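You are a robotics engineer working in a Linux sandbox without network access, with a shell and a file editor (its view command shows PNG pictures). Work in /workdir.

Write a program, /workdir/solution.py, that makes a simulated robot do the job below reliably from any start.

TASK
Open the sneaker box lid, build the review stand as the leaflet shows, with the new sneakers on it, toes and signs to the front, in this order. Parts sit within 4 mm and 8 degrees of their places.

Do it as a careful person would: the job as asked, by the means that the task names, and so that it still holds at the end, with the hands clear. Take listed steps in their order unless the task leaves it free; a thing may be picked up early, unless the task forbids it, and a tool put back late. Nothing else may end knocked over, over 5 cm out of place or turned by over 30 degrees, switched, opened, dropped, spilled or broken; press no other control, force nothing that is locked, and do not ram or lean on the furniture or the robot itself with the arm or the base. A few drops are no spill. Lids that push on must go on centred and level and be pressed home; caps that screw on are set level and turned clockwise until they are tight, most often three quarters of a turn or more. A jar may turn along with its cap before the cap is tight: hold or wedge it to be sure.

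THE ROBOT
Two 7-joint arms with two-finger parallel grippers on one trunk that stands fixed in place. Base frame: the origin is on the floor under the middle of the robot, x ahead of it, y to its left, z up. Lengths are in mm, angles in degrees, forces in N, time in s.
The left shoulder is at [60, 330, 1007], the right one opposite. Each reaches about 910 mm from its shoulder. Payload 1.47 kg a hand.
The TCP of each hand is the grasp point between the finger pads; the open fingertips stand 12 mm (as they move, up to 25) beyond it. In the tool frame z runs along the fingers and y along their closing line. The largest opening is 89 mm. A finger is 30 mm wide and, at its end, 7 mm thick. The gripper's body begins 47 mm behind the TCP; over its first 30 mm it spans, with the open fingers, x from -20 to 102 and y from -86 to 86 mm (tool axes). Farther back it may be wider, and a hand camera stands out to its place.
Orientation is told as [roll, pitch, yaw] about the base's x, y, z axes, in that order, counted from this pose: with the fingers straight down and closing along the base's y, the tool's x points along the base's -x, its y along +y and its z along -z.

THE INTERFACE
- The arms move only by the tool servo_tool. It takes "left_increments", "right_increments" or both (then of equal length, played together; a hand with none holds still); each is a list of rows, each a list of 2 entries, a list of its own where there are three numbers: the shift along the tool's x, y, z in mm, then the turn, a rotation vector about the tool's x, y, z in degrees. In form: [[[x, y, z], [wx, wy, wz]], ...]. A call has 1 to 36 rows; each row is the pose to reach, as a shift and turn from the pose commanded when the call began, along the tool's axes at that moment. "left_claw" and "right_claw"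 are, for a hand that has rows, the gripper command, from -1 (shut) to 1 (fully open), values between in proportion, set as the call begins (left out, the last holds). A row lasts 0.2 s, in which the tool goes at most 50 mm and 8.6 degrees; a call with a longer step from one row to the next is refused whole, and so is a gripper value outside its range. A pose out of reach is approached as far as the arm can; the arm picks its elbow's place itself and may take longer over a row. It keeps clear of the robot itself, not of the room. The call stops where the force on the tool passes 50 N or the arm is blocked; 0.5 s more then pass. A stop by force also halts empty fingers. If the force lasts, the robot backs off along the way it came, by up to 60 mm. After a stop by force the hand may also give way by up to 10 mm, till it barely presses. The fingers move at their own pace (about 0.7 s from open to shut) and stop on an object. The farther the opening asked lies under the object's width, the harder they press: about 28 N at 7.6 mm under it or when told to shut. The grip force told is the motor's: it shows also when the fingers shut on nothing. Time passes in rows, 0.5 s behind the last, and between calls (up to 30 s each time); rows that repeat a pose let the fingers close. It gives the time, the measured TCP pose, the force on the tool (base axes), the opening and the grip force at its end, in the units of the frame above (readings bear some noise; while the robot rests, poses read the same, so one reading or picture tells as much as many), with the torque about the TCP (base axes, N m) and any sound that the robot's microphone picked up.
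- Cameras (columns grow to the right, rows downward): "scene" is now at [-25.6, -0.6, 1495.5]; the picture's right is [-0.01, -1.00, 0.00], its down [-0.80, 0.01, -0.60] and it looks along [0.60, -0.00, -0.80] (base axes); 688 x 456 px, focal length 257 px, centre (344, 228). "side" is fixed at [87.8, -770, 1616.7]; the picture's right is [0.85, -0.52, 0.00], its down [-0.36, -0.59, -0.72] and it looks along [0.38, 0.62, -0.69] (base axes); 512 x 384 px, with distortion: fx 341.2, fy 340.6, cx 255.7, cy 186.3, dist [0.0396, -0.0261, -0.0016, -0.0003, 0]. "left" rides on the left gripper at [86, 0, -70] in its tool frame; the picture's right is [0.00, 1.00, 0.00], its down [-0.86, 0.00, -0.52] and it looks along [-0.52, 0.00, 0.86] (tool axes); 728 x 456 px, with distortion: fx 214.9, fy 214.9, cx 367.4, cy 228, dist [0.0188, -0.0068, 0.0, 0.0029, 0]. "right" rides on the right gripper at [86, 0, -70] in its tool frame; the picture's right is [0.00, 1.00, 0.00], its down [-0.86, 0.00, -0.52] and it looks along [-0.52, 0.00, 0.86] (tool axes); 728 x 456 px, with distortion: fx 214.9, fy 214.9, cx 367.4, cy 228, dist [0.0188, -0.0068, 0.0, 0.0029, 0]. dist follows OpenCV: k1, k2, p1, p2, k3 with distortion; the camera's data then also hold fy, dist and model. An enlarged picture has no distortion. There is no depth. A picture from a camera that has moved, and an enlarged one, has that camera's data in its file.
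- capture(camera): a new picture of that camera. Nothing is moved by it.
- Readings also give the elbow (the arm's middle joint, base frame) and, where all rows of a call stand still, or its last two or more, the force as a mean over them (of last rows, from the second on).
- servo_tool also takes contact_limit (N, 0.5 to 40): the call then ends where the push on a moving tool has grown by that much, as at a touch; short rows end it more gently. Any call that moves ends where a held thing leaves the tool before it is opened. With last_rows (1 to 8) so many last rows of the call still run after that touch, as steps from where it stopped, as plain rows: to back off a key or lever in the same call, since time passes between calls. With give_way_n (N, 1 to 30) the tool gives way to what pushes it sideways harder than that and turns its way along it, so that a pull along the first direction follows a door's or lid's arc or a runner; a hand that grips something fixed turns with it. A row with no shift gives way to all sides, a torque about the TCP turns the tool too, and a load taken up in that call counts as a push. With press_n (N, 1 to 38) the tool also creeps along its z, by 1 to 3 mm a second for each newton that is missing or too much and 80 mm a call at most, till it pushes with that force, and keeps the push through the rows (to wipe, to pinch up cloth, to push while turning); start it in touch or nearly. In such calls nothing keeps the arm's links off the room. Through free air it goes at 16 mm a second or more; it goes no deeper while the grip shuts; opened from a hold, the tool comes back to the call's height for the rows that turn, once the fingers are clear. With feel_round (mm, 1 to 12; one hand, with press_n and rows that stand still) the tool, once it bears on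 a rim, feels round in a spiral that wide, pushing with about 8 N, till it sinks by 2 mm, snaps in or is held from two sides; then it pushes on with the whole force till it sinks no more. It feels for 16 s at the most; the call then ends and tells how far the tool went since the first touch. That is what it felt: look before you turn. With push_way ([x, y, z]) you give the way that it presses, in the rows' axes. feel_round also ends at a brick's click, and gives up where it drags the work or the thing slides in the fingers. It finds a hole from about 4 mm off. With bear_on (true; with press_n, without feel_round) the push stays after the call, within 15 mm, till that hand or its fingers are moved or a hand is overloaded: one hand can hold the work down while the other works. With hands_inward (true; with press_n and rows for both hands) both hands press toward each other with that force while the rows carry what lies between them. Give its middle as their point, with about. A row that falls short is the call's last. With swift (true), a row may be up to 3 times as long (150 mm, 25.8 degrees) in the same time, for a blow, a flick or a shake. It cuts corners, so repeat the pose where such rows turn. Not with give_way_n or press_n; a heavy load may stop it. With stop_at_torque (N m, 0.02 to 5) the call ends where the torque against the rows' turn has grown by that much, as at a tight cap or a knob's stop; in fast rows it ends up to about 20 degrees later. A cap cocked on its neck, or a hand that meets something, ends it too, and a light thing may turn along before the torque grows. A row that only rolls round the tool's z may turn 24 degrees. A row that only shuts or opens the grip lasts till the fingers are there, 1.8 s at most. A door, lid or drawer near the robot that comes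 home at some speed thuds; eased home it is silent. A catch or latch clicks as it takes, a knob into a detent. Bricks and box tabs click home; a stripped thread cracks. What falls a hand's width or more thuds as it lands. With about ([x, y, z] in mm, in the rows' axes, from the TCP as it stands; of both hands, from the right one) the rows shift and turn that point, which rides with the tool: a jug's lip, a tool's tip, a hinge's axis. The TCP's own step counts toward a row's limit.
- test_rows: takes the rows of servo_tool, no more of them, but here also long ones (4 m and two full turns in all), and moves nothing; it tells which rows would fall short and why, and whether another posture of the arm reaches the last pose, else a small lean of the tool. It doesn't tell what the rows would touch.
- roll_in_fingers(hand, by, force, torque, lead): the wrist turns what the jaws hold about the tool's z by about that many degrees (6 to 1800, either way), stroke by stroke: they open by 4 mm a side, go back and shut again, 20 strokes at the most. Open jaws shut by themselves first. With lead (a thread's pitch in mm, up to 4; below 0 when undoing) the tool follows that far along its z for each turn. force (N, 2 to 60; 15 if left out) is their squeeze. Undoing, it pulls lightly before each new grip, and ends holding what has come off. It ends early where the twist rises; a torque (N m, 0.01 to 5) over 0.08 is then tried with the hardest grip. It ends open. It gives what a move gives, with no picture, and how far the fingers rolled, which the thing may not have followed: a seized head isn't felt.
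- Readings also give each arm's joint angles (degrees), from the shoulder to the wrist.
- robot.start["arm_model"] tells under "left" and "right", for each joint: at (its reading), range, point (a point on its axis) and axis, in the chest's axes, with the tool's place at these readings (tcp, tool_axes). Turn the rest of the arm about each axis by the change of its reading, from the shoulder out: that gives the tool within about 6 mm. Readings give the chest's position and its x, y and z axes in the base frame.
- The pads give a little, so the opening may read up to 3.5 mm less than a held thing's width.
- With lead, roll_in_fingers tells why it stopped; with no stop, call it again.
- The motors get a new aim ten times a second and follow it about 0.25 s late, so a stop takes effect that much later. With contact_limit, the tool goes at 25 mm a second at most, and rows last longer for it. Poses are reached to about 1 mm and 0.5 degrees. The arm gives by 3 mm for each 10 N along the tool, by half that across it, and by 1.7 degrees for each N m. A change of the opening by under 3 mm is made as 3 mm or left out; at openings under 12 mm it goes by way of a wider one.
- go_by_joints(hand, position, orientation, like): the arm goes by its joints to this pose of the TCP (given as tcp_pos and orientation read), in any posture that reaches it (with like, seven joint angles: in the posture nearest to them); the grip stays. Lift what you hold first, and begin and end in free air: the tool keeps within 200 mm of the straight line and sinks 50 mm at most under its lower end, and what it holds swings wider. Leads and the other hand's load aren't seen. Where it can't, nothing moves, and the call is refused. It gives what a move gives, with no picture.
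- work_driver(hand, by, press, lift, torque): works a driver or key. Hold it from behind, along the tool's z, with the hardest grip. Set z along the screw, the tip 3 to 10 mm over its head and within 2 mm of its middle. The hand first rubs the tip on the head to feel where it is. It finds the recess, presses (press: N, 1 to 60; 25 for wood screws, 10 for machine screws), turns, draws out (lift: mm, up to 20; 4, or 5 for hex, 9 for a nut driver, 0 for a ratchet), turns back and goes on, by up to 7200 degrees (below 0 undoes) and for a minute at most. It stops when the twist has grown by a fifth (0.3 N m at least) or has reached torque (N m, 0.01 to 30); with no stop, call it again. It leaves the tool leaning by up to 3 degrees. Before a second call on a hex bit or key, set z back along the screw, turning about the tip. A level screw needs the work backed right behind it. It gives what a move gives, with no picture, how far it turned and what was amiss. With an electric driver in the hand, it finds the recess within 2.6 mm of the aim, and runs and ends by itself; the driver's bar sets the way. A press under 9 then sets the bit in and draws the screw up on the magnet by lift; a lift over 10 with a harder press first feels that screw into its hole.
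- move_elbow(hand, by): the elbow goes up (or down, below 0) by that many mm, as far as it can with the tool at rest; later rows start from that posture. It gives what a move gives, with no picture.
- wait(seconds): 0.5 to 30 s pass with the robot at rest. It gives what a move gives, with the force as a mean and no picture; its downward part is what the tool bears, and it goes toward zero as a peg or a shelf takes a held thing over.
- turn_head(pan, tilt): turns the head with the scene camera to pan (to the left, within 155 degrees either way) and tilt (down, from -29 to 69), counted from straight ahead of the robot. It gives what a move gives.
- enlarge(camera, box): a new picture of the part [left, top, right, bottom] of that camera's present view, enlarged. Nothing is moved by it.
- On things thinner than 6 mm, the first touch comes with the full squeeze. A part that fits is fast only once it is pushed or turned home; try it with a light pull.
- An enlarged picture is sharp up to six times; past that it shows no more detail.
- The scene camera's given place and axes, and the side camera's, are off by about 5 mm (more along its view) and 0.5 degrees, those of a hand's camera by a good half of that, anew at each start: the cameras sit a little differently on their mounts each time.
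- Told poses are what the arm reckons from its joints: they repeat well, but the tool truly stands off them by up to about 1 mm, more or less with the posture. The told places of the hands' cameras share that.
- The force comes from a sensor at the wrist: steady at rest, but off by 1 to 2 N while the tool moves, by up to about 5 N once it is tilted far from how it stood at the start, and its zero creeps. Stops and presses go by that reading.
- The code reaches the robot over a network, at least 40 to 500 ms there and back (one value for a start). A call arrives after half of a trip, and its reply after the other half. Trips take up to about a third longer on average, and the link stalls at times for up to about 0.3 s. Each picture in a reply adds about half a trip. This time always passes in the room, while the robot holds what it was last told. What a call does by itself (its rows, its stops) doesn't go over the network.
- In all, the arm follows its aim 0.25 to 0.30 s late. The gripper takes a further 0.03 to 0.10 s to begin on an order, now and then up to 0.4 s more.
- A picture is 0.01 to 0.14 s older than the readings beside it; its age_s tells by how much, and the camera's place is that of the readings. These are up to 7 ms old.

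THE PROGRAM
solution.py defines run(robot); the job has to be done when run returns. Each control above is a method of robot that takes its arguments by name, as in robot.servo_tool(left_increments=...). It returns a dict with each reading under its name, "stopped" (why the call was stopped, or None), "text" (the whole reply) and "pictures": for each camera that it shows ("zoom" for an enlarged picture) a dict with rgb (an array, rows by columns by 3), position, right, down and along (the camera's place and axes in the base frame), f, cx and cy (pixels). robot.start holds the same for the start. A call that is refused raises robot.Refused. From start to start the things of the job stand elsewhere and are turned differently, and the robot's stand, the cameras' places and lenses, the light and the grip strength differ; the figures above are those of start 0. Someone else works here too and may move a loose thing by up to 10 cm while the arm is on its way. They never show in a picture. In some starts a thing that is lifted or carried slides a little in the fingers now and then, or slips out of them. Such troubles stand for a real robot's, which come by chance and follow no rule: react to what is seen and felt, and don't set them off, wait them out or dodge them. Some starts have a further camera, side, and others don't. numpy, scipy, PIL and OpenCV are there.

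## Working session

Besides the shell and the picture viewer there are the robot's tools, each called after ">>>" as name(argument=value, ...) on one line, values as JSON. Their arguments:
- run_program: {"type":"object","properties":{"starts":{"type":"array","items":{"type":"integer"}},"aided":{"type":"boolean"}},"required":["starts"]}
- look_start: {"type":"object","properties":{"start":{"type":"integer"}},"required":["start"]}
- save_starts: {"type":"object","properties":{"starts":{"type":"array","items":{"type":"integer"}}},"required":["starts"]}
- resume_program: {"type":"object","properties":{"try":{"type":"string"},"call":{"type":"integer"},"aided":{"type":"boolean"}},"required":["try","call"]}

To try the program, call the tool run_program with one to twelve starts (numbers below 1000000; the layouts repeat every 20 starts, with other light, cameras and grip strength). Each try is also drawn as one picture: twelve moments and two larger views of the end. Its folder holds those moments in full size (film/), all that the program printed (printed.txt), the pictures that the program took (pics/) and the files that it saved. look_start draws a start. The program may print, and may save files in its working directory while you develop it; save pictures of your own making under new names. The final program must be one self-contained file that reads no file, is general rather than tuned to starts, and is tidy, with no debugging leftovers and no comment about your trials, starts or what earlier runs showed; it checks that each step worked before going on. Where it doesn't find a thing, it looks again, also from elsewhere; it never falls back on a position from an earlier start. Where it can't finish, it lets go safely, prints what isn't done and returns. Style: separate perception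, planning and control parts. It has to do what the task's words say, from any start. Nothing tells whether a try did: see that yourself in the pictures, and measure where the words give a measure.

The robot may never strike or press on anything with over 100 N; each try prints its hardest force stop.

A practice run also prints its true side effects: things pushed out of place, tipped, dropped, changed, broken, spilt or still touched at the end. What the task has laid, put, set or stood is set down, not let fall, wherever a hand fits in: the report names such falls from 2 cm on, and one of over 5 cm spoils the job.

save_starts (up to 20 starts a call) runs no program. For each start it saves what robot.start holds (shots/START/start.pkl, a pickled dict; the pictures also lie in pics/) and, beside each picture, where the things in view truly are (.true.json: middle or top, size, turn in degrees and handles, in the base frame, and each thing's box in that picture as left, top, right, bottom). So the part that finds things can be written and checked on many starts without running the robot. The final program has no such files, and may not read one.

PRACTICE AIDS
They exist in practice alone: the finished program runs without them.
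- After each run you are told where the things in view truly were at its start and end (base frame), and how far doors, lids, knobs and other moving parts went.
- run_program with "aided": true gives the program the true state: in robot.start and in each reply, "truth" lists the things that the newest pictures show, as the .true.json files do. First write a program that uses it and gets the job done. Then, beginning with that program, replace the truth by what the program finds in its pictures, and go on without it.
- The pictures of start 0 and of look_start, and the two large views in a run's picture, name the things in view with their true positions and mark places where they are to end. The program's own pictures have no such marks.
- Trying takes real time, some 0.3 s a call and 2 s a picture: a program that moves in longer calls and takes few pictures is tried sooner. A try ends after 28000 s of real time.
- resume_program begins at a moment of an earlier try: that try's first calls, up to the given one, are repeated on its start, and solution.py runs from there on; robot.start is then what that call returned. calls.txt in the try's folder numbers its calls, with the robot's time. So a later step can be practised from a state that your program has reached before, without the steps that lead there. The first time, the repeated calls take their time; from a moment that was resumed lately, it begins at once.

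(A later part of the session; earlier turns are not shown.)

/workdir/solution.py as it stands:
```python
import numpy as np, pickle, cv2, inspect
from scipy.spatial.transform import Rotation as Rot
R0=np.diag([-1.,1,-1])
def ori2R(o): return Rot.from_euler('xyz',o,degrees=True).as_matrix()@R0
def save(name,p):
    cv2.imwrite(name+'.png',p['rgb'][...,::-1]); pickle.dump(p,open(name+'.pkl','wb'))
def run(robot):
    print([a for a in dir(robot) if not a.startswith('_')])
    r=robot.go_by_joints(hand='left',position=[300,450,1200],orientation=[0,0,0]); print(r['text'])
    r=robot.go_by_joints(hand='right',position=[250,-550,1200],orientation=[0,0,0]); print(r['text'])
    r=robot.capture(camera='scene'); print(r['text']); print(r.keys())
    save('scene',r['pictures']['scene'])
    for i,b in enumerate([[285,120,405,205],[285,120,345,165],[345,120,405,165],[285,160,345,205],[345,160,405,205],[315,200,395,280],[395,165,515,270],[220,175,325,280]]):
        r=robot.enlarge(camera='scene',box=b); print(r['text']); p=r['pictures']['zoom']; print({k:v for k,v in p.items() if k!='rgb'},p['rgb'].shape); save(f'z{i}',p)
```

View /workdir/pics/leaf.png

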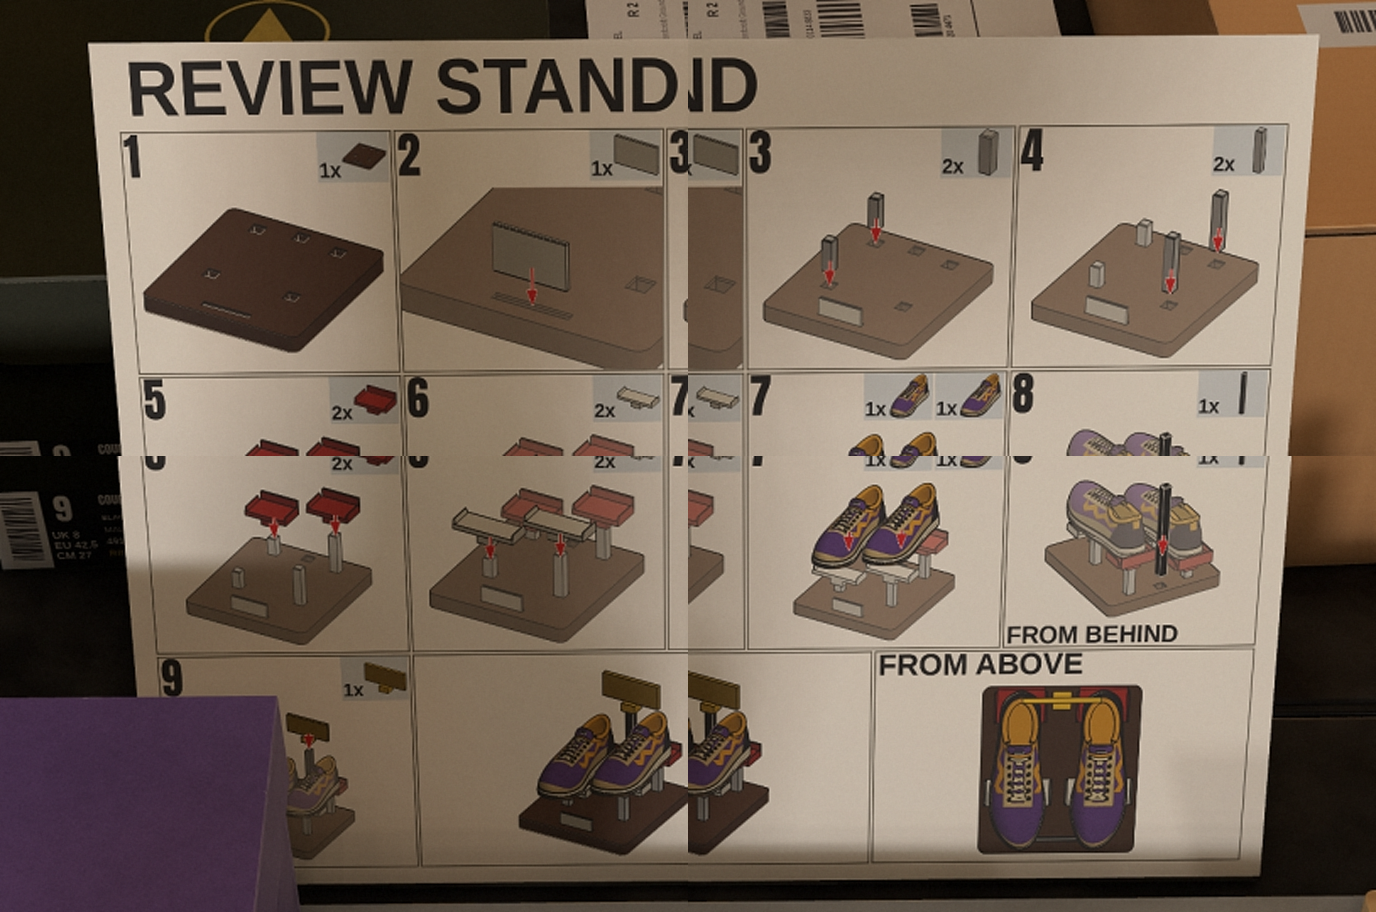

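View /workdir/pics/zz.png

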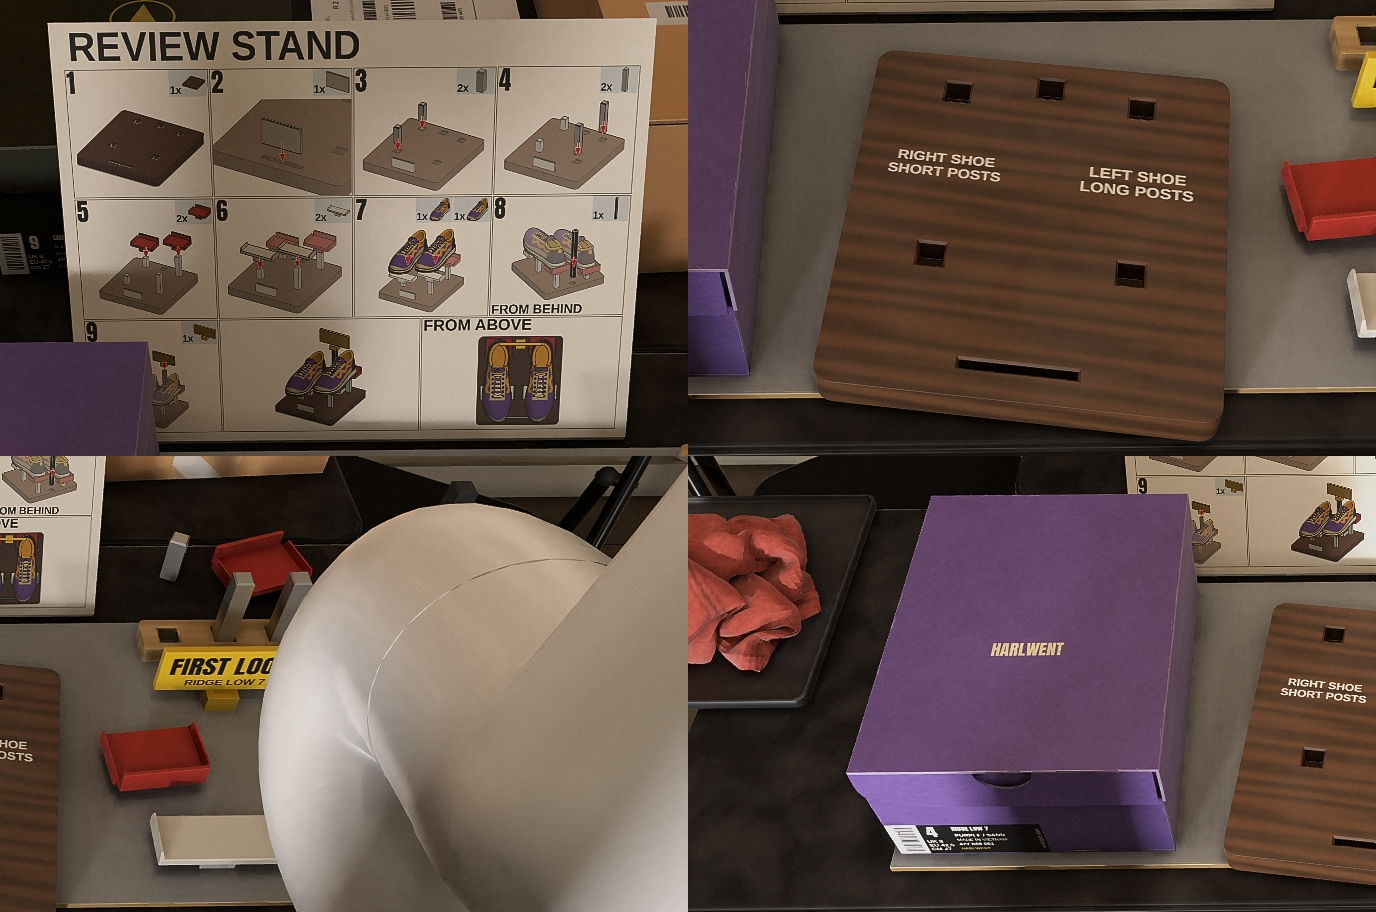

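```bash
mkdir -p /workdir/src /workdir/exp; cd /workdir; cat > exp/lib.py <<'E'
import numpy as np, pickle, cv2, time
from scipy.spatial.transform import Rotation as Rot
R0=np.diag([-1.,1,-1])
def ori2R(o): return Rot.from_euler('xyz',o,degrees=True).as_matrix()@R0
def R2ori(R): return Rot.from_matrix(R@R0).as_euler('xyz',degrees=True)
def mk(R,p):
    T=np.eye(4);T[:3,:3]=R;T[:3,3]=p;return T
def rv(v): return Rot.from_rotvec(v,degrees=True).as_matrix()
def rz(a): return rv([0,0,a])
def ry(a): return rv([0,a,0])
def rx(a): return rv([a,0,0])
def handR(yaw=0,tilt=0):
    "camera outward towards azimuth yaw; fingers lean outward by tilt"
    return rz(yaw)@ry(-tilt)@np.diag([1.,-1,-1])
def save(name,p,extra=None):
    cv2.imwrite(name+'.png',p['rgb'][...,::-1]); q=dict(p); q['extra']=extra; pickle.dump(q,open(name+'.pkl','wb'))
class Rob:
    def __init__(s,robot):
        s.r=robot; s.last=dict(robot.start); s.cmd={h:s.meas(h) for h in('left','right')}
    def meas(s,h): return mk(ori2R(s.last[h+'_orientation']),s.last[h+'_tcp_pos'])
    def upd(s,r):
        s.last.update(r); return r
    def rows(s,T0,T1,v=45,w=8):
        D=np.linalg.inv(T0)@T1; r=Rot.from_matrix(D[:3,:3]).as_rotvec(degrees=True); p=D[:3,3]
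        n=max(1,int(np.ceil(max(np.linalg.norm(p)/v,np.linalg.norm(r)/w))))
        return [T0@mk(rv(r*k/n),p*k/n) for k in range(1,n+1)]
    def play(s,h,poses,claw=None,**kw):
        for i in range(0,len(poses),36):
            ch=poses[i:i+36]; I=np.linalg.inv(s.cmd[h]); rows=[]
            for T in ch:
                D=I@T; rows.append([D[:3,3].tolist(),Rot.from_matrix(D[:3,:3]).as_rotvec(degrees=True).tolist()])
            a={h+'_increments':rows}; a.update(kw)
            if claw is not None: a[h+'_claw']=claw
            r=s.upd(s.r.servo_tool(**a))
            s.cmd[h]=ch[-1]
            if r['stopped']:
                print('STOP',r['stopped']); s.cmd[h]=s.meas(h); break
        return r
    def err(s,h,T):
        M=s.meas(h); return np.round(M[:3,3]-T[:3,3],1),np.round(Rot.from_matrix(M[:3,:3]@T[:3,:3].T).as_rotvec(degrees=True),2)
    def move(s,h,T,claw=None,v=45,w=8,**kw):
        return s.play(h,s.rows(s.cmd[h],T,v,w),claw,**kw)
    def joints(s,h,T,like):
        r=s.upd(s.r.go_by_joints(hand=h,position=T[:3,3].tolist(),orientation=R2ori(T[:3,:3]).tolist(),like=list(map(float,like)))); s.cmd[h]=T; return r
    def pic(s,c):
        r=s.r.capture(camera=c); s.last.update({k:v for k,v in r.items() if k=='truth'}); return r['pictures'][c]
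    def zoom(s,c,box):
        r=s.r.enlarge(camera=c,box=[int(b) for b in box]); s.last.update({k:v for k,v in r.items() if k=='truth'}); return r['pictures']['zoom']
CAMP=np.array([86.,0,-70]); CAMD=np.array([-0.5181,0,0.8553])
def viewT(target,yaw,tilt,dist):
    R=handR(yaw,tilt); c=np.array(target,float)-R@CAMD*dist
    return mk(R,c-R@CAMP)
E
cat > exp/e1.py <<'E'
def run(robot):
    R=Rob(robot)
    for h,y,sg in(('right',-330,1),('left',330,-1)):
        T=R.cmd[h]
        P=[mk(rz(sg*(-180)*k/24)@T[:3,:3],T[:3,3]+(np.array([420,y,1100])-T[:3,3])*k/24) for k in range(1,25)]
        t=time.time(); r=R.play(h,P); print(h,r.keys(),list(r['pictures']),time.time()-t); print(R.err(h,P[-1]),r[h+'_joint angles'])
    for T in [mk(handR(0,20),[600,-400,1000]),mk(handR(40,30),[650,-100,950]),mk(handR(-40,0),[400,-500,950]),mk(handR(0,40),[850,-330,1000])]:
        t=time.time(); r=R.move('right',T); print(R.err('right',T),r['right_joint angles'],r['clock'],time.time()-t)
        r=R.upd(robot.wait(seconds=1)); print('  ',R.err('right',T))
    print(robot.test_rows(right_increments=[[[0,0,100],[0,0,0]],[[300,0,100],[0,0,0]]]))
E
cat > b.sh <<'E'
cat exp/lib.py exp/$1.py > solution.py
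E
sh b.sh e1
```

```text
(no output)
```

>>> run_program(starts=[2], aided=true)

```text
start 2: the program ran to its end; ended at 29 s after 11 calls; force stops 0; side effects: none; picture: runs/003_start2/film.png
truly, at the start (base frame, mm): sneaker box lid middle [495.0, 221.0, 831.0], turned to -0.0 degrees (shut 0.0, open 165.0); stand base middle [495.0, -60.0, 728.0], turned -90.0 degrees; short stand post middle [615.0, -231.0, 741.0], turned 180.0 degrees; short stand post middle [517.0, -549.0, 741.0], turned -25.0 degrees; heel rest middle [481.0, -285.0, 735.0], turned -90.0 degrees; toe rest middle [390.0, -290.0, 732.0], turned -90.0 degrees; long stand post middle [613.0, -340.0, 761.0], turned -90.0 degrees; long stand post middle [613.0, -390.0, 761.0], turned -90.0 degrees; heel rest middle [692.0, -410.0, 729.0], turned -76.0 degrees; toe rest middle [419.0, -512.0, 732.0], turned -31.0 degrees; sign mast middle [613.0, -490.0, 811.0], turned -90.0 degrees; title sign middle [551.0, -325.0, 749.0], turned -90.0 degrees; score plate middle [547.0, -485.0, 738.0], turned -90.0 degrees
truly, at the end (base frame, mm): sneaker box lid middle [495.0, 221.0, 831.0], turned to -0.0 degrees (shut 0.0, open 165.0); stand base middle [495.0, -60.0, 728.0], turned -90.0 degrees; short stand post middle [615.0, -231.0, 741.0], turned 180.0 degrees; short stand post middle [517.0, -549.0, 741.0], turned -25.0 degrees; heel rest middle [481.0, -285.0, 735.0], turned -90.0 degrees; toe rest middle [390.0, -290.0, 732.0], turned -90.0 degrees; long stand post middle [613.0, -340.0, 761.0], turned -90.0 degrees; long stand post middle [613.0, -390.0, 761.0], turned -90.0 degrees; heel rest middle [692.0, -410.0, 729.0], turned -76.0 degrees; toe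 rest middle [419.0, -512.0, 732.0], turned -31.0 degrees; sign mast middle [613.0, -490.0, 811.0], turned -90.0 degrees; title sign middle [551.0, -325.0, 749.0], turned -90.0 degrees; score plate middle [547.0, -485.0, 738.0], turned -90.0 degrees; front short carton flap middle [925.0, -371.0, 855.0], turned to -0.0 degrees (shut 0.0, open 160.0); left long carton flap middle [1078.0, -297.0, 860.0], turned to 0.0 degrees (shut 0.0, open 160.0); packing tape middle [1081.0, -363.0, 857.0], its own corners [[857.0, -338.0, 816.0], [861.0, -410.0, 816.0], [1305.0, -389.0, 816.0], [1301.0, -317.0, 816.0]], 90% lying open
truly, parts that move: sneaker box lid turns from 0 (shut) to 165 (open) degrees: -0 at the start, -0 to -0 on the way, -0 at the end; left long carton flap turns from 0 (shut) to 160 (open) degrees: 0 at the start, 0 to 0 on the way, 0 at the end; right long carton flap turns from 0 (shut) to 160 (open) degrees: 0 at the start, 0 to 0 on the way, 0 at the end; front short carton flap turns from 0 (shut) to 160 (open) degrees: -0 at the start, -0 to -0 on the way, -0 at the end
'name': 'stand base', 'centre': [495.0, -60.0, 728.0], 'size': [240.0, 260.0, 24.0], 'yaw': -90.0, 'tilt': 0, 'foot_top_z': [716.0, 740.0]}, {'name': 'short stand post', 'centre': [615.0, -231.0, 741.0], 'size': [16.0, 16.0, 50.0], 'yaw': 180.0, 'tilt': 0, 'foot_top_z': [716.0, 766.0]}, {'name': 'short stand post', 'centre': [517.0, -549.0, 741.0], 'size': [16.0, 16.0, 50.0], 'yaw': -25.0, 'tilt': 0, 'foot_top_z': [716.0, 766.0]}, {'name': 'heel rest', 'centre': [481.0, -285.0, 735.0], 'size': [80.0, 55.0, 39.0], 'yaw': -90.0, 'tilt': 0, 'foot_top_z': [716.0, 755.0]}, {'name': 'toe rest', 'centre': [390.0, -290.0, 732.0], 'size': [104.0, 42.0, 33.0], 'yaw': -90.0, 'tilt': 0, 'foot_top_z':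 [716.0, 749.0]}, {'name': 'long stand post', 'centre': [613.0, -340.0, 761.0], 'size': [16.0, 16.0, 90.0], 'yaw': -90.0, 'tilt': 0, 'foot_top_z': [716.0, 806.0]}, {'name': 'long stand post', 'centre': [613.0, -390.0, 761.0], 'size': [16.0, 16.0, 90.0], 'yaw': -90.0, 'tilt': 0, 'foot_top_z': [716.0, 806.0]}, {'name': 'heel rest', 'centre': [692.0, -410.0, 729.0], 'size': [80.0, 55.0, 39.0], 'yaw': -76.0, 'tilt': 0, 'foot_top_z': [710.0, 749.0]}, {'name': 'toe rest', 'centre': [419.0, -512.0, 732.0], 'size': [104.0, 42.0, 33.0], 'yaw': -31.0, 'tilt': 0, 'foot_top_z': [716.0, 749.0]}, {'name': 'sign mast', 'centre': [613.0, -490.0, 811.0], 'size': [16.0, 16.0, 190.0], 'yaw': -90.0, 'tilt': 0, 'foot_top_z': [716.0, 906.0]}, {'name': 'title sign', 'centre': [551.0, -325.0, 749.0], 'size': [120.0, 28.0, 67.0], 'yaw': -90.0, 'tilt': 0, 'foot_top_z': [716.0, 783.0]}, {'name': 'score plate', 'centre': [547.0, -485.0, 738.0], 'size': [70.0, 5.0, 44.0], 'yaw': -90.0, 'tilt': 0, 'foot_top_z': [716.0, 760.0]}, {'name': 'left long carton flap', 'centre': [1078.0, -297.0, 860.0], 'handles': [[863.0, -368.0, 860.0]], 'moves': 'turns', 'axis': [-1.0, -0.05, 0.0], 'pivot': [1075.0, -233.0, 860.0], 'now': 0.0, 'shut_open': [0.0, 160.0]}, {'name': 'packing tape', 'centre': [1081.0, -363.0, 857.0], 'corners': [[1305.0, -389.0, 862.0], [1301.0, -317.0, 816.0], [857.0, -338.0, 862.0], [861.0, -410.0, 816.0]], 'top_z': 862.0, 'own_corners': [[857.0, -338.0, 816.0], [861.0, -410.0, 816.0], [1305.0, -389.0, 816.0], [1301.0, -317.0, 816.0]], 'lies_open': 0.9}, {'name': 'right long carton flap', 'centre': [1084.0, -430.0, 860.0], 'handles': [[864.0, -380.0, 860.0]], 'moves': 'turns', 'axis': [1.0, 0.05, 0.0], 'pivot': [1087.0, -493.0, 860.0], 'now': 0.0, 'shut_open': [0.0, 160.0]}], 'pictures': {}}
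```

```bash
cd /workdir; cut -c1-900 runs/003_start2/printed.txt; ls runs/003_start2/pics
```

```text
right dict_keys(['stopped', 'text', 'clock', 'left_tcp_pos', 'left_orientation', 'left_wrist_force', 'left_ft_torque', 'left_finger_gap', 'left_grip_force', 'left_joint angles', 'left_elbow', 'right_tcp_pos', 'right_orientation', 'right_wrist_force', 'right_ft_torque', 'right_finger_gap', 'right_grip_force', 'right_joint angles', 'right_elbow', "right joints allow a turn about the tool's z of", 'chest position', 'chest axes', 'head pan, tilt', 'truth', 'pictures']) [] 3.1379334926605225
(array([ 0. ,  0.4, -0.5]), array([ 0.3,  0.1, -0.2])) [20.7, -23.7, -16.2, 117.2, -6.0, 85.6, 6.3]
left dict_keys(['stopped', 'text', 'clock', 'left_tcp_pos', 'left_orientation', 'left_wrist_force', 'left_ft_torque', 'left_finger_gap', 'left_grip_force', 'left_joint angles', 'left_elbow', 'right_tcp_pos', 'right_orientation', 'right_wrist_force', 'right_ft_torque', 'right_finger_gap', 'right_grip_force', 'right_joint angles', 'right_elbow', "left joints allow a turn about the tool's z of", 'chest position', 'chest axes', 'head pan, tilt', 'truth', 'pictures']) [] 3.370420455932617
(array([-0.5,  0.5, -0.4]), array([-0.2,  0.1,  0. ])) [-1.2, -22.5, 0.8, 117.3, 0.5, 85.4, -0.5]
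(array([ 0.3, -0.4,  0. ]), array([-0. ,  0.3,  0. ])) [18.0, 0.0, -26.3, 118.1, 4.2, 42.5, -11.0] 12.7 1.15714430809021
   (array([ 0.2, -0.1, -0.3]), array([ 0.09, -0.  ,  0.03]))
(array([0.3, 0.4, 0.4]), array([ 0.07,  0.06, -0.15])) [30.1, 16.3, -11.1, 109.9, 27.9, 28.2, -41.3] 16.5 1.2495317459106445
   (array([-0.4,  0.4, -0.2]), array([ 0.13,  0.11, -0.1 ]))
(array([ 0.6,  0.9, -0.1]), array([ 0.01, -0.14,  0.3 ])) [6.1, -18.7, -30.3, 136.3, -10.7, 60.4, 22.2] 22.0 2.1302363872528076
   (array([ 0.6,  1. , -0.1]), array([ 0.01, -0.14,  0.3 ]))
(array([-0.1, -0.3,  0.2]), array([ 0. ,  0.2, -0.1])) [8.1, 40.2, -11.5, 72.4, 12.9, 28.5, -7.1] 27.4 2.041149616241455
   (array([-0.1, -0.4,  0.2]), array([ 0. ,  0.2, -0.1]))
{'stopped': None, 'text': 'right hand would fall short: row 2 (row 2: the arm is stretched; short by 289.0 mm and 0.0 degrees; no clear posture reaches the last pose from here)', 'right hand would fall short': 'row 2 (row 2: the arm is stretched; short by 289.0 mm and 0.0 degrees; no clear posture reaches the last pose from here)', 'truth': [{'name': 'sneaker box lid', 'centre': [495.0, 221.0, 831.0], 'handles': [[495.0, 124.0, 800.0], [354.0, 170.0, 800.0]], 'moves': 'turns', 'axis': [-1.0, 0.0, 0.0], 'pivot': [495.0, 343.0, 836.0], 'now': -0.0, 'shut_open': [0.0, 165.0]}, {'name': 'stand base', 'centre': [495.0, -60.0, 728.0], 'size': [240.0, 260.0, 24.0], 'yaw': -90.0, 'tilt': 0, 'foot_top_z': [716.0, 740.0]}, {'name': 'short stand post', 'centre': [615.0, -231.0, 741.0], 'size': [16.0, 16.0, 50.0], 'yaw': 180.0, 'tilt': 0, 'foot_top_z': [716.0, 766.0]}, {'name': 'short stand post', '
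000_left.json
000_left.png
000_right.json
000_right.png
000_scene.json
000_scene.png
000_side.json
000_side.png
```

```bash
cd /workdir; cat >> exp/lib.py <<'E'
def ready(R):
    for h,y,sg in(('right',-330,1),('left',330,-1)):
        T=R.cmd[h]
        R.play(h,[mk(rz(sg*(-180)*k/24)@T[:3,:3],T[:3,3]+(np.array([420,y,1100])-T[:3,3])*k/24) for k in range(1,25)])
def look(R,h,name,target,yaw,tilt,dist,half=60,full=False):
    T=viewT(target,yaw,tilt,dist); up=R.cmd[h].copy(); up[2,3]=max(up[2,3],1000); R.move(h,up); up=T.copy(); up[2,3]=max(up[2,3],1000); R.move(h,up)
    r=R.move(h,T); R.upd(R.r.wait(seconds=.6)); print(name,np.round(T[:3,3]),R.err(h,T),r[h+'_joint angles'])
    if full: save(name+'_f',R.pic(h),R.meas(h))
    w=half*215/dist; save(name,R.zoom(h,[367-w*1.6,228-w,367+w*1.6,228+w]),R.meas(h))
E
cat > exp/e2.py <<'E'
def run(robot):
    R=Rob(robot); ready(R)
    H=[481,-285,735]; To=[390,-290,732]; S=[551,-325,750]; P=[547,-485,738]
    look(R,'right','heel_top',H,0,31,260,45,True)
    look(R,'right','toe_top',To,0,31,260,45)
    look(R,'right','heel_a',H,90,-25,300,45,True)
    look(R,'right','toe_a',To,90,-25,300,45)
    look(R,'right','toe_b',To,150,-25,300,45)
    look(R,'right','sign_b',S,150,-25,340,55)
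    look(R,'right','sign_a',S,90,-25,340,55)
    look(R,'right','sign_top',S,0,31,300,55)
    look(R,'right','plate_top',P,0,31,320,45)
    look(R,'right','rack_top',[613,-390,740],0,31,330,100)
    look(R,'right','plate_b',P,-150,-20,300,45)
    look(R,'right','heel2_a',[692,-410,729],0,10,330,45)
    look(R,'right','base_top',[495,-60,740],30,31,300,140)
    look(R,'right','hole_top',[595,-60,740],30,31,200,50)
    look(R,'right','box_r',[420,124,790],-70,-25,300,80,True)
    look(R,'right','box_r2',[495,124,790],-90,-35,300,110)
    R.move('right',mk(handR(0,0),[420,-330,1100]))
    look(R,'left','box_top',[495,230,836],0,31,330,160,True)
    look(R,'left','box_front',[360,200,800],-170,-20,260,110,True)
    R.move('left',mk(handR(0,0),[420,330,1100]))
    for c in (1,0.5,0,-0.5,-1):
        r=R.play('left',[R.cmd['left']]*4,claw=c); print(c,r['left_finger_gap'],r['left_grip_force'])
        save(f'fing{c}',R.pic('left'))
E
sh b.sh e2
```

```text
(no output)
```

>>> run_program(starts=[2])

```text
start 2: the program ran to its end; ended at 157 s after 109 calls; force stops 0; side effects: none; picture: runs/004_start2/film.png
truly, at the start (base frame, mm): sneaker box lid middle [495.0, 221.0, 831.0], turned to -0.0 degrees (shut 0.0, open 165.0); stand base middle [495.0, -60.0, 728.0], turned -90.0 degrees; short stand post middle [615.0, -231.0, 741.0], turned 180.0 degrees; short stand post middle [517.0, -549.0, 741.0], turned -25.0 degrees; heel rest middle [481.0, -285.0, 735.0], turned -90.0 degrees; toe rest middle [390.0, -290.0, 732.0], turned -90.0 degrees; long stand post middle [613.0, -340.0, 761.0], turned -90.0 degrees; long stand post middle [613.0, -390.0, 761.0], turned -90.0 degrees; heel rest middle [692.0, -410.0, 729.0], turned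 -76.0 degrees; toe rest middle [419.0, -512.0, 732.0], turned -31.0 degrees; sign mast middle [613.0, -490.0, 811.0], turned -90.0 degrees; title sign middle [551.0, -325.0, 749.0], turned -90.0 degrees; score plate middle [547.0, -485.0, 738.0], turned -90.0 degrees
truly, at the end (base frame, mm): sneaker box lid middle [495.0, 221.0, 831.0], turned to -0.0 degrees (shut 0.0, open 165.0); stand base middle [495.0, -60.0, 728.0], turned -90.0 degrees; short stand post middle [615.0, -231.0, 741.0], turned 180.0 degrees; short stand post middle [517.0, -549.0, 741.0], turned -25.0 degrees; heel rest middle [481.0, -285.0, 735.0], turned -90.0 degrees; toe rest middle [390.0, -290.0, 732.0], turned -90.0 degrees; long stand post middle [613.0, -340.0, 761.0], turned -90.0 degrees; long stand post middle [613.0, -390.0, 761.0], turned -90.0 degrees; heel rest middle [692.0, -410.0, 729.0], turned -76.0 degrees; toe rest middle [419.0, -512.0, 732.0], turned -31.0 degrees; sign mast middle [613.0, -490.0, 811.0], turned -90.0 degrees; title sign middle [551.0, -325.0, 749.0], turned -90.0 degrees; score plate middle [547.0, -485.0, 738.0], turned -90.0 degrees; sneaker box middle [495.0, 235.0, 775.0], turned -90.0 degrees; gray work board middle [495.0, -100.0, 722.0], turned -90.0 degrees
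truly, parts that move: sneaker box lid turns from 0 (shut) to 165 (open) degrees: -0 at the start, -0 to -0 on the way, -0 at the end; front short carton flap turns from 0 (shut) to 160 (open) degrees: -0 at the start, -0 to -0 on the way, -0 at the end; right long carton flap turns from 0 (shut) to 160 (open) degrees: 0 at the start, 0 to 0 on the way, 0 at the end
heel_top [ 444. -285.  891.] (array([ 0. ,  0. , -0.2]), array([-0.09,  0.2 , -0.05])) [6.6, -22.8, -4.0, 166.2, -27.5, 6.4, 29.1]
toe_top [ 353. -290.  888.] (array([ 0. ,  0.1, -0.4]), array([-0.09,  0.1 , -0.05])) [22.5, -55.4, -26.5, 180.8, -52.0, 28.2, 42.6]
heel_a [ 481. -143.  875.] (array([-0.5, -0.2,  0.1]), array([-0. , -0. , -0.1])) [66.7, 17.8, -36.0, 114.8, -12.1, 64.5, -52.5]
toe_a [ 390. -148.  872.] (array([-0.5, -0.2,  0.2]), array([-0. , -0. , -0.1])) [68.5, 2.6, -29.3, 130.9, -19.8, 64.8, -39.3]
toe_b [ 267. -219.  872.] (array([-0.5,  0.2, -0.4]), array([ 0.23,  0.21, -0.06])) [78.0, -57.8, -30.8, 173.5, -54.2, 71.8, -65.8]
sign_b [ 399. -237.  912.] (array([-0.4, -0. ,  0.1]), array([ 0.23,  0.21, -0.06])) [81.5, -46.0, -51.0, 154.3, -65.2, 67.0, -79.0]
sign_a [ 551. -150.  912.] (array([-0.9,  0.3, -0.3]), array([-0.1 ,  0.09, -0.04])) [75.4, 34.8, -57.4, 98.5, 5.6, 71.0, -71.4]
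sign_top [ 514. -325.  946.] (array([-0.5,  0.5, -0.3]), array([ 0. ,  0.2, -0.1])) [132.5, 25.4, -128.6, 148.3, 46.6, 22.6, -33.1]
plate_top [ 510. -485.  954.] (array([ 0.3,  0.4, -0.8]), array([0., 0., 0.])) [125.1, 14.9, -145.8, 142.4, 44.2, 26.5, -55.5]
rack_top [ 577. -390.  966.] (array([-0.7, -0.2, -0.7]), array([0., 0., 0.])) [121.7, 10.1, -128.3, 136.2, 29.8, 21.4, -30.0]
plate_b [ 435. -550.  890.] (array([-0.3,  0.8, -0.4]), array([0.03, 0.13, 0.23])) [87.3, 7.8, -125.1, 138.0, 36.6, 44.9, 86.1]
heel2_a [ 739. -410.  953.] (array([0.1, 0.3, 0. ]), array([0.1 , 0.2 , 0.12])) [139.8, -49.9, -122.4, 68.5, -42.8, 72.1, 12.8]
base_top [463. -78. 936.] (array([ 0.1,  0.6, -0.7]), array([ 0. , -0. , -0.2])) [84.4, -18.4, -55.5, 145.4, -45.1, 18.6, 36.1]
hole_top [563. -78. 836.] (array([-0.5,  0.7, -0.4]), array([ 0.12, -0.04, -0.15])) [162.3, -24.5, -142.1, 127.0, -67.0, 6.9, 48.9]
box_r [468.  -9. 930.] (array([-0.3,  0.2, -0.5]), array([0.16, 0.15, 0.04])) [146.2, -21.2, -111.6, 116.9, 6.5, 49.6, 98.2]
box_r2 [495. -40. 903.] (array([-0.6,  0.5, -0.3]), array([ 0.,  0., -0.])) [138.0, -19.4, -110.4, 127.4, 25.4, 33.1, 94.0]
box_top [ 459.  230. 1062.] (array([-0.5, -0.1, -0.1]), array([-0.34,  0.1 ,  0.19])) [1.7, -36.5, 13.7, 144.7, 0.9, 41.0, 14.7]
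box_front [264. 183. 927.] (array([-0.5,  0.3, -0.1]), array([ 0.08,  0.11, -0.07])) [54.5, -57.5, -4.8, 169.7, -25.0, 60.4, -107.4]
1 88.7 0.1
0.5 66.8 0.0
0 44.9 0.1
-0.5 21.9 0.0
-1 0.0 20.3
```

```bash
cd /workdir; cat > mont.py <<'E'
import sys,cv2,numpy as np,os
# usage: mont.py out cols scale files...
out,cols,sc=sys.argv[1],int(sys.argv[2]),float(sys.argv[3]); I=[]
for f in sys.argv[4:]:
    im=cv2.imread(f); im=cv2.resize(im,None,fx=sc,fy=sc,interpolation=cv2.INTER_AREA if sc<1 else cv2.INTER_CUBIC)
    cv2.putText(im,os.path.basename(f)[:-4],(4,16),0,.5,(0,255,0),1); I.append(im)
h=max(i.shape[0] for i in I); w=max(i.shape[1] for i in I)
M=np.zeros((h*((len(I)+cols-1)//cols),w*cols,3),np.uint8)
for k,i in enumerate(I): M[k//cols*h:k//cols*h+i.shape[0],k%cols*w:k%cols*w+i.shape[1]]=i
cv2.imwrite(out,M)
E
cd runs/004_start2; python3 ../../mont.py ../../pics/m1.png 2 1 heel_top.png toe_top.png heel_a.png toe_a.png toe_b.png heel2_a.png; python3 ../../mont.py ../../pics/m2.png 2 1 sign_b.png sign_a.png sign_top.png plate_top.png rack_top.png plate_b.png
```

```text
(no output)
```

View /workdir/pics/m1.png

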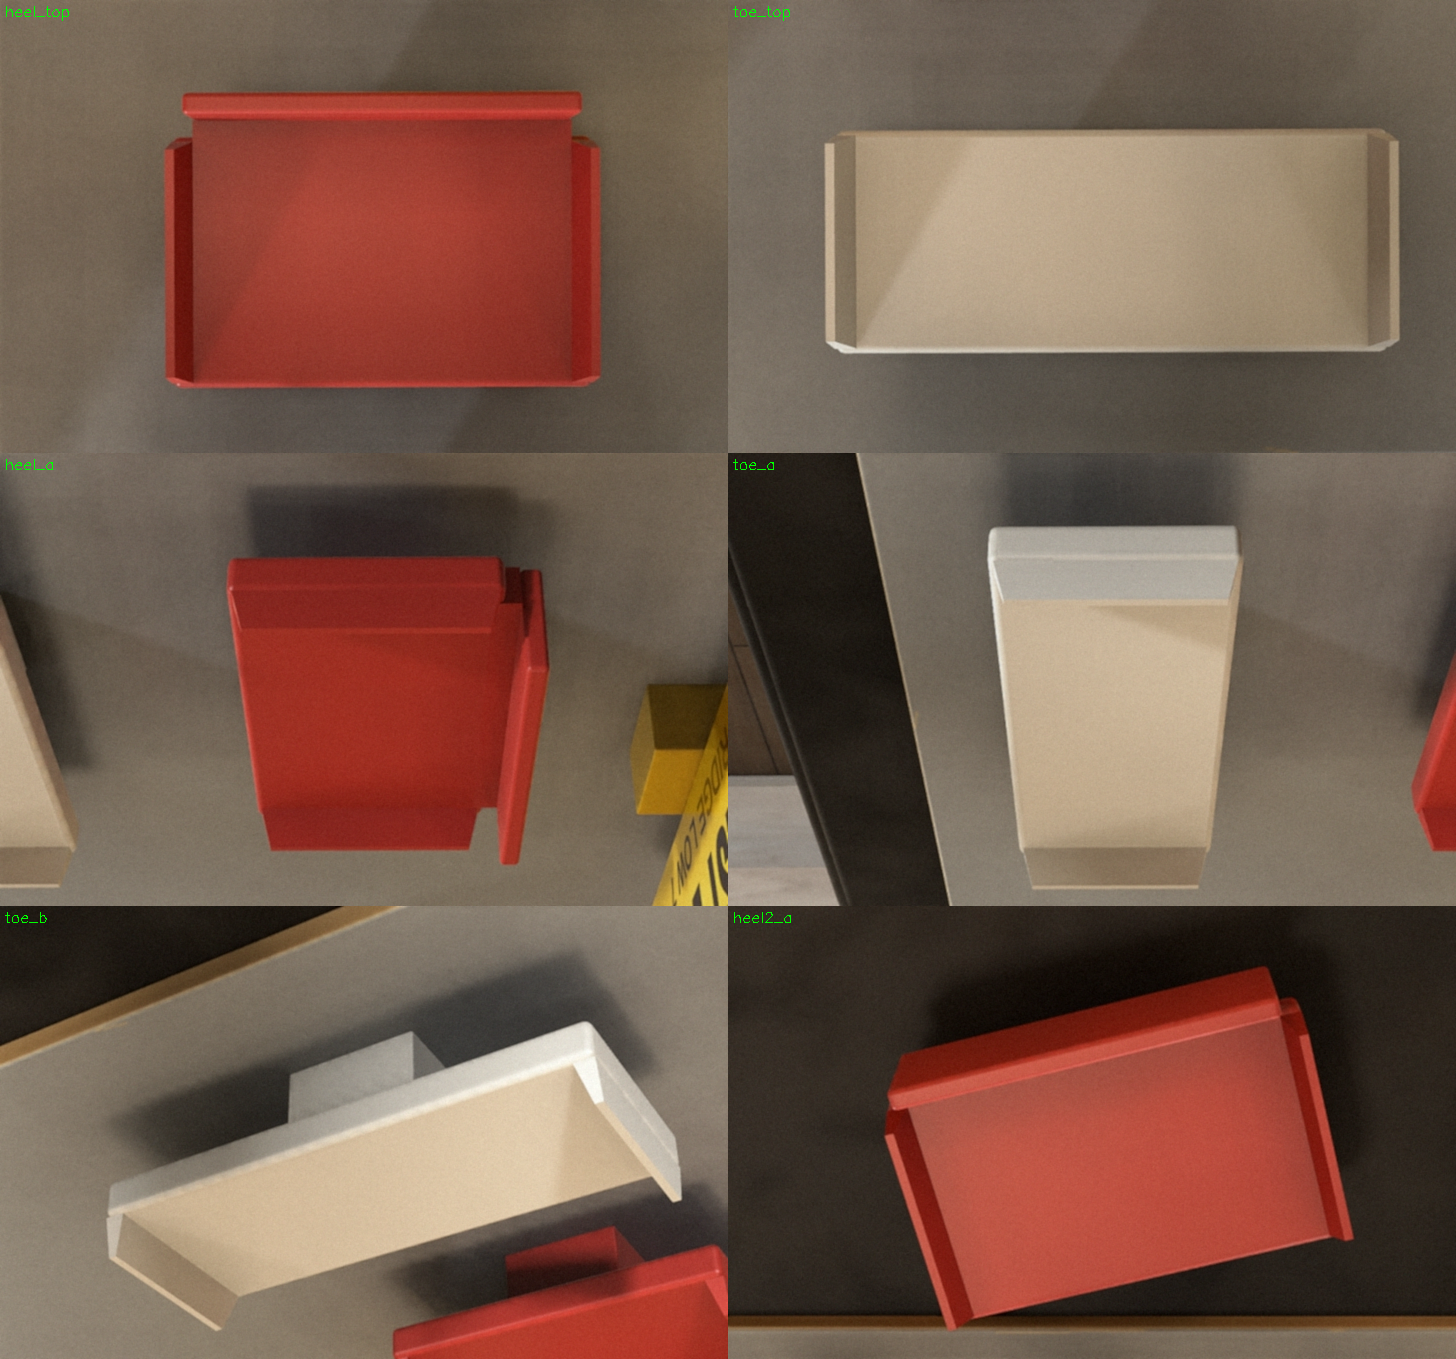

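View /workdir/pics/m2.png

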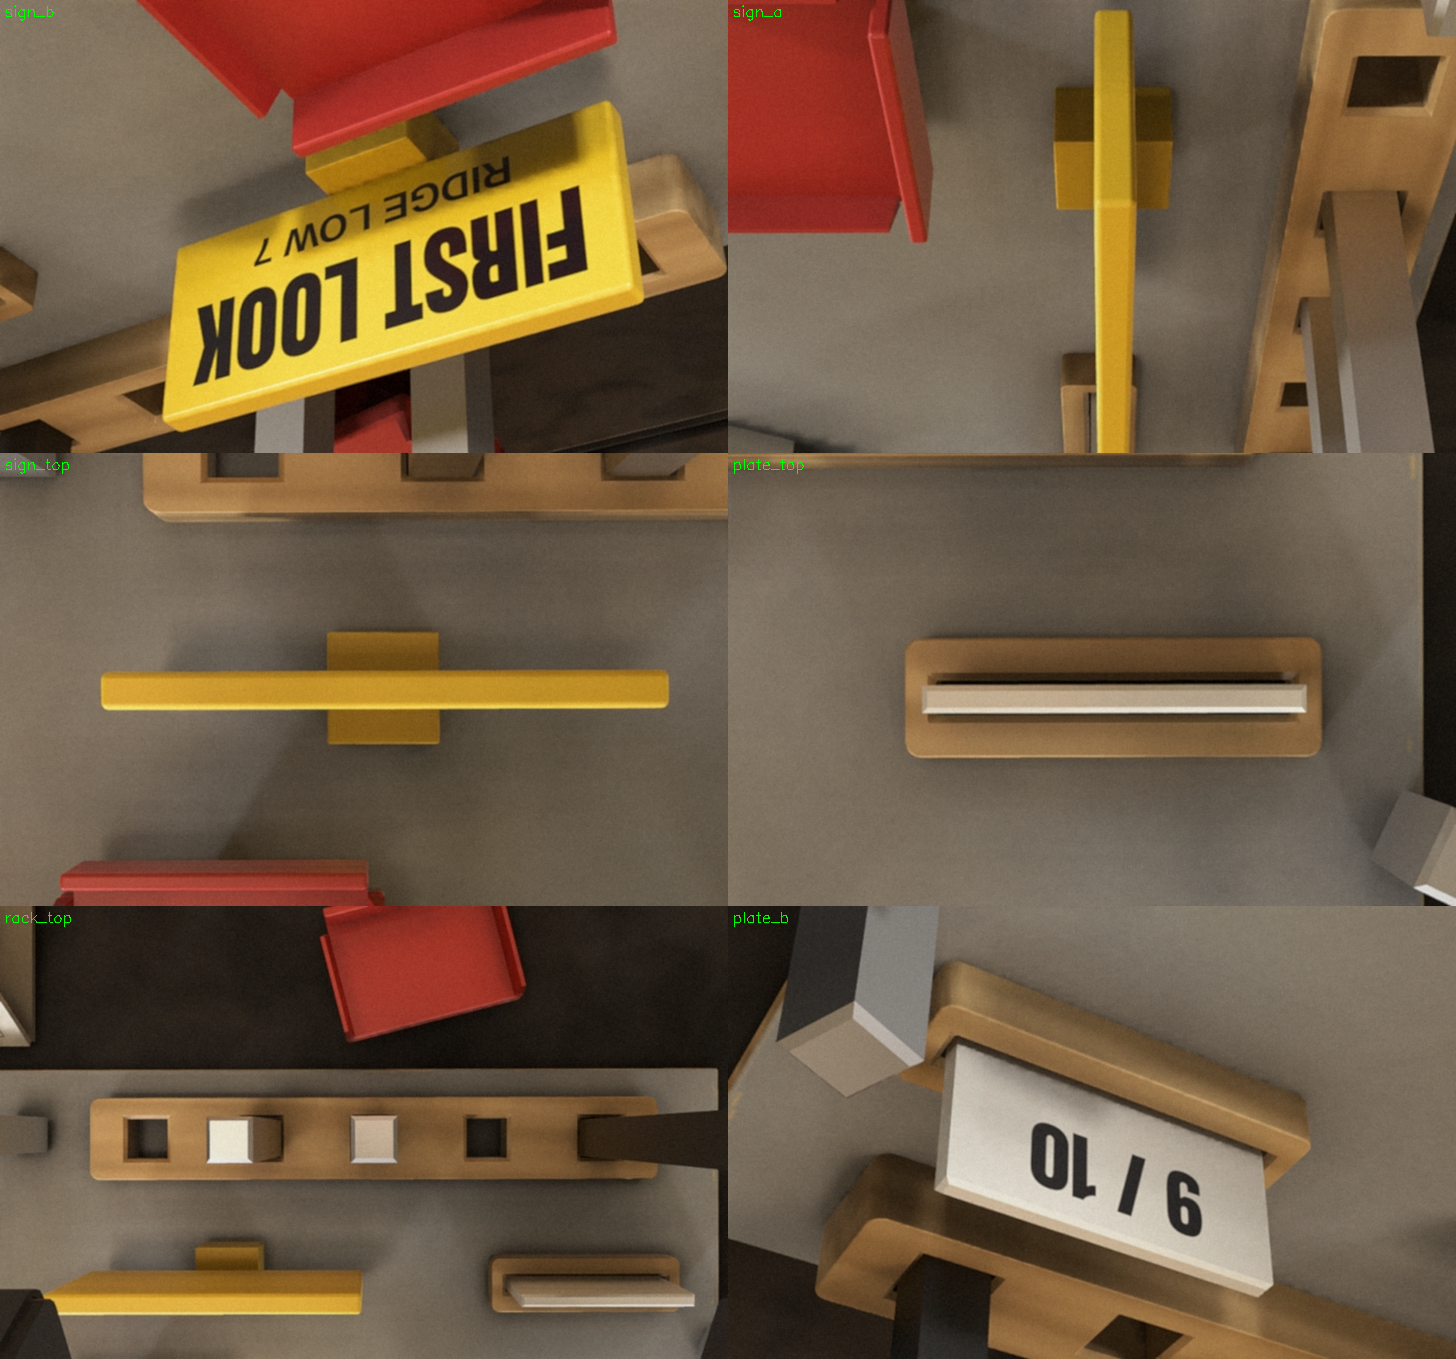

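```bash
cd /workdir/runs/004_start2; python3 ../../mont.py ../../pics/m1.png 2 1 base_top.png hole_top.png box_r.png box_r2.png box_top.png box_front.png; python3 ../../mont.py ../../pics/m2.png 2 1 fing1.png fing0.png fing-0.5.png heel_top_f.png
```

```text
(no output)
```

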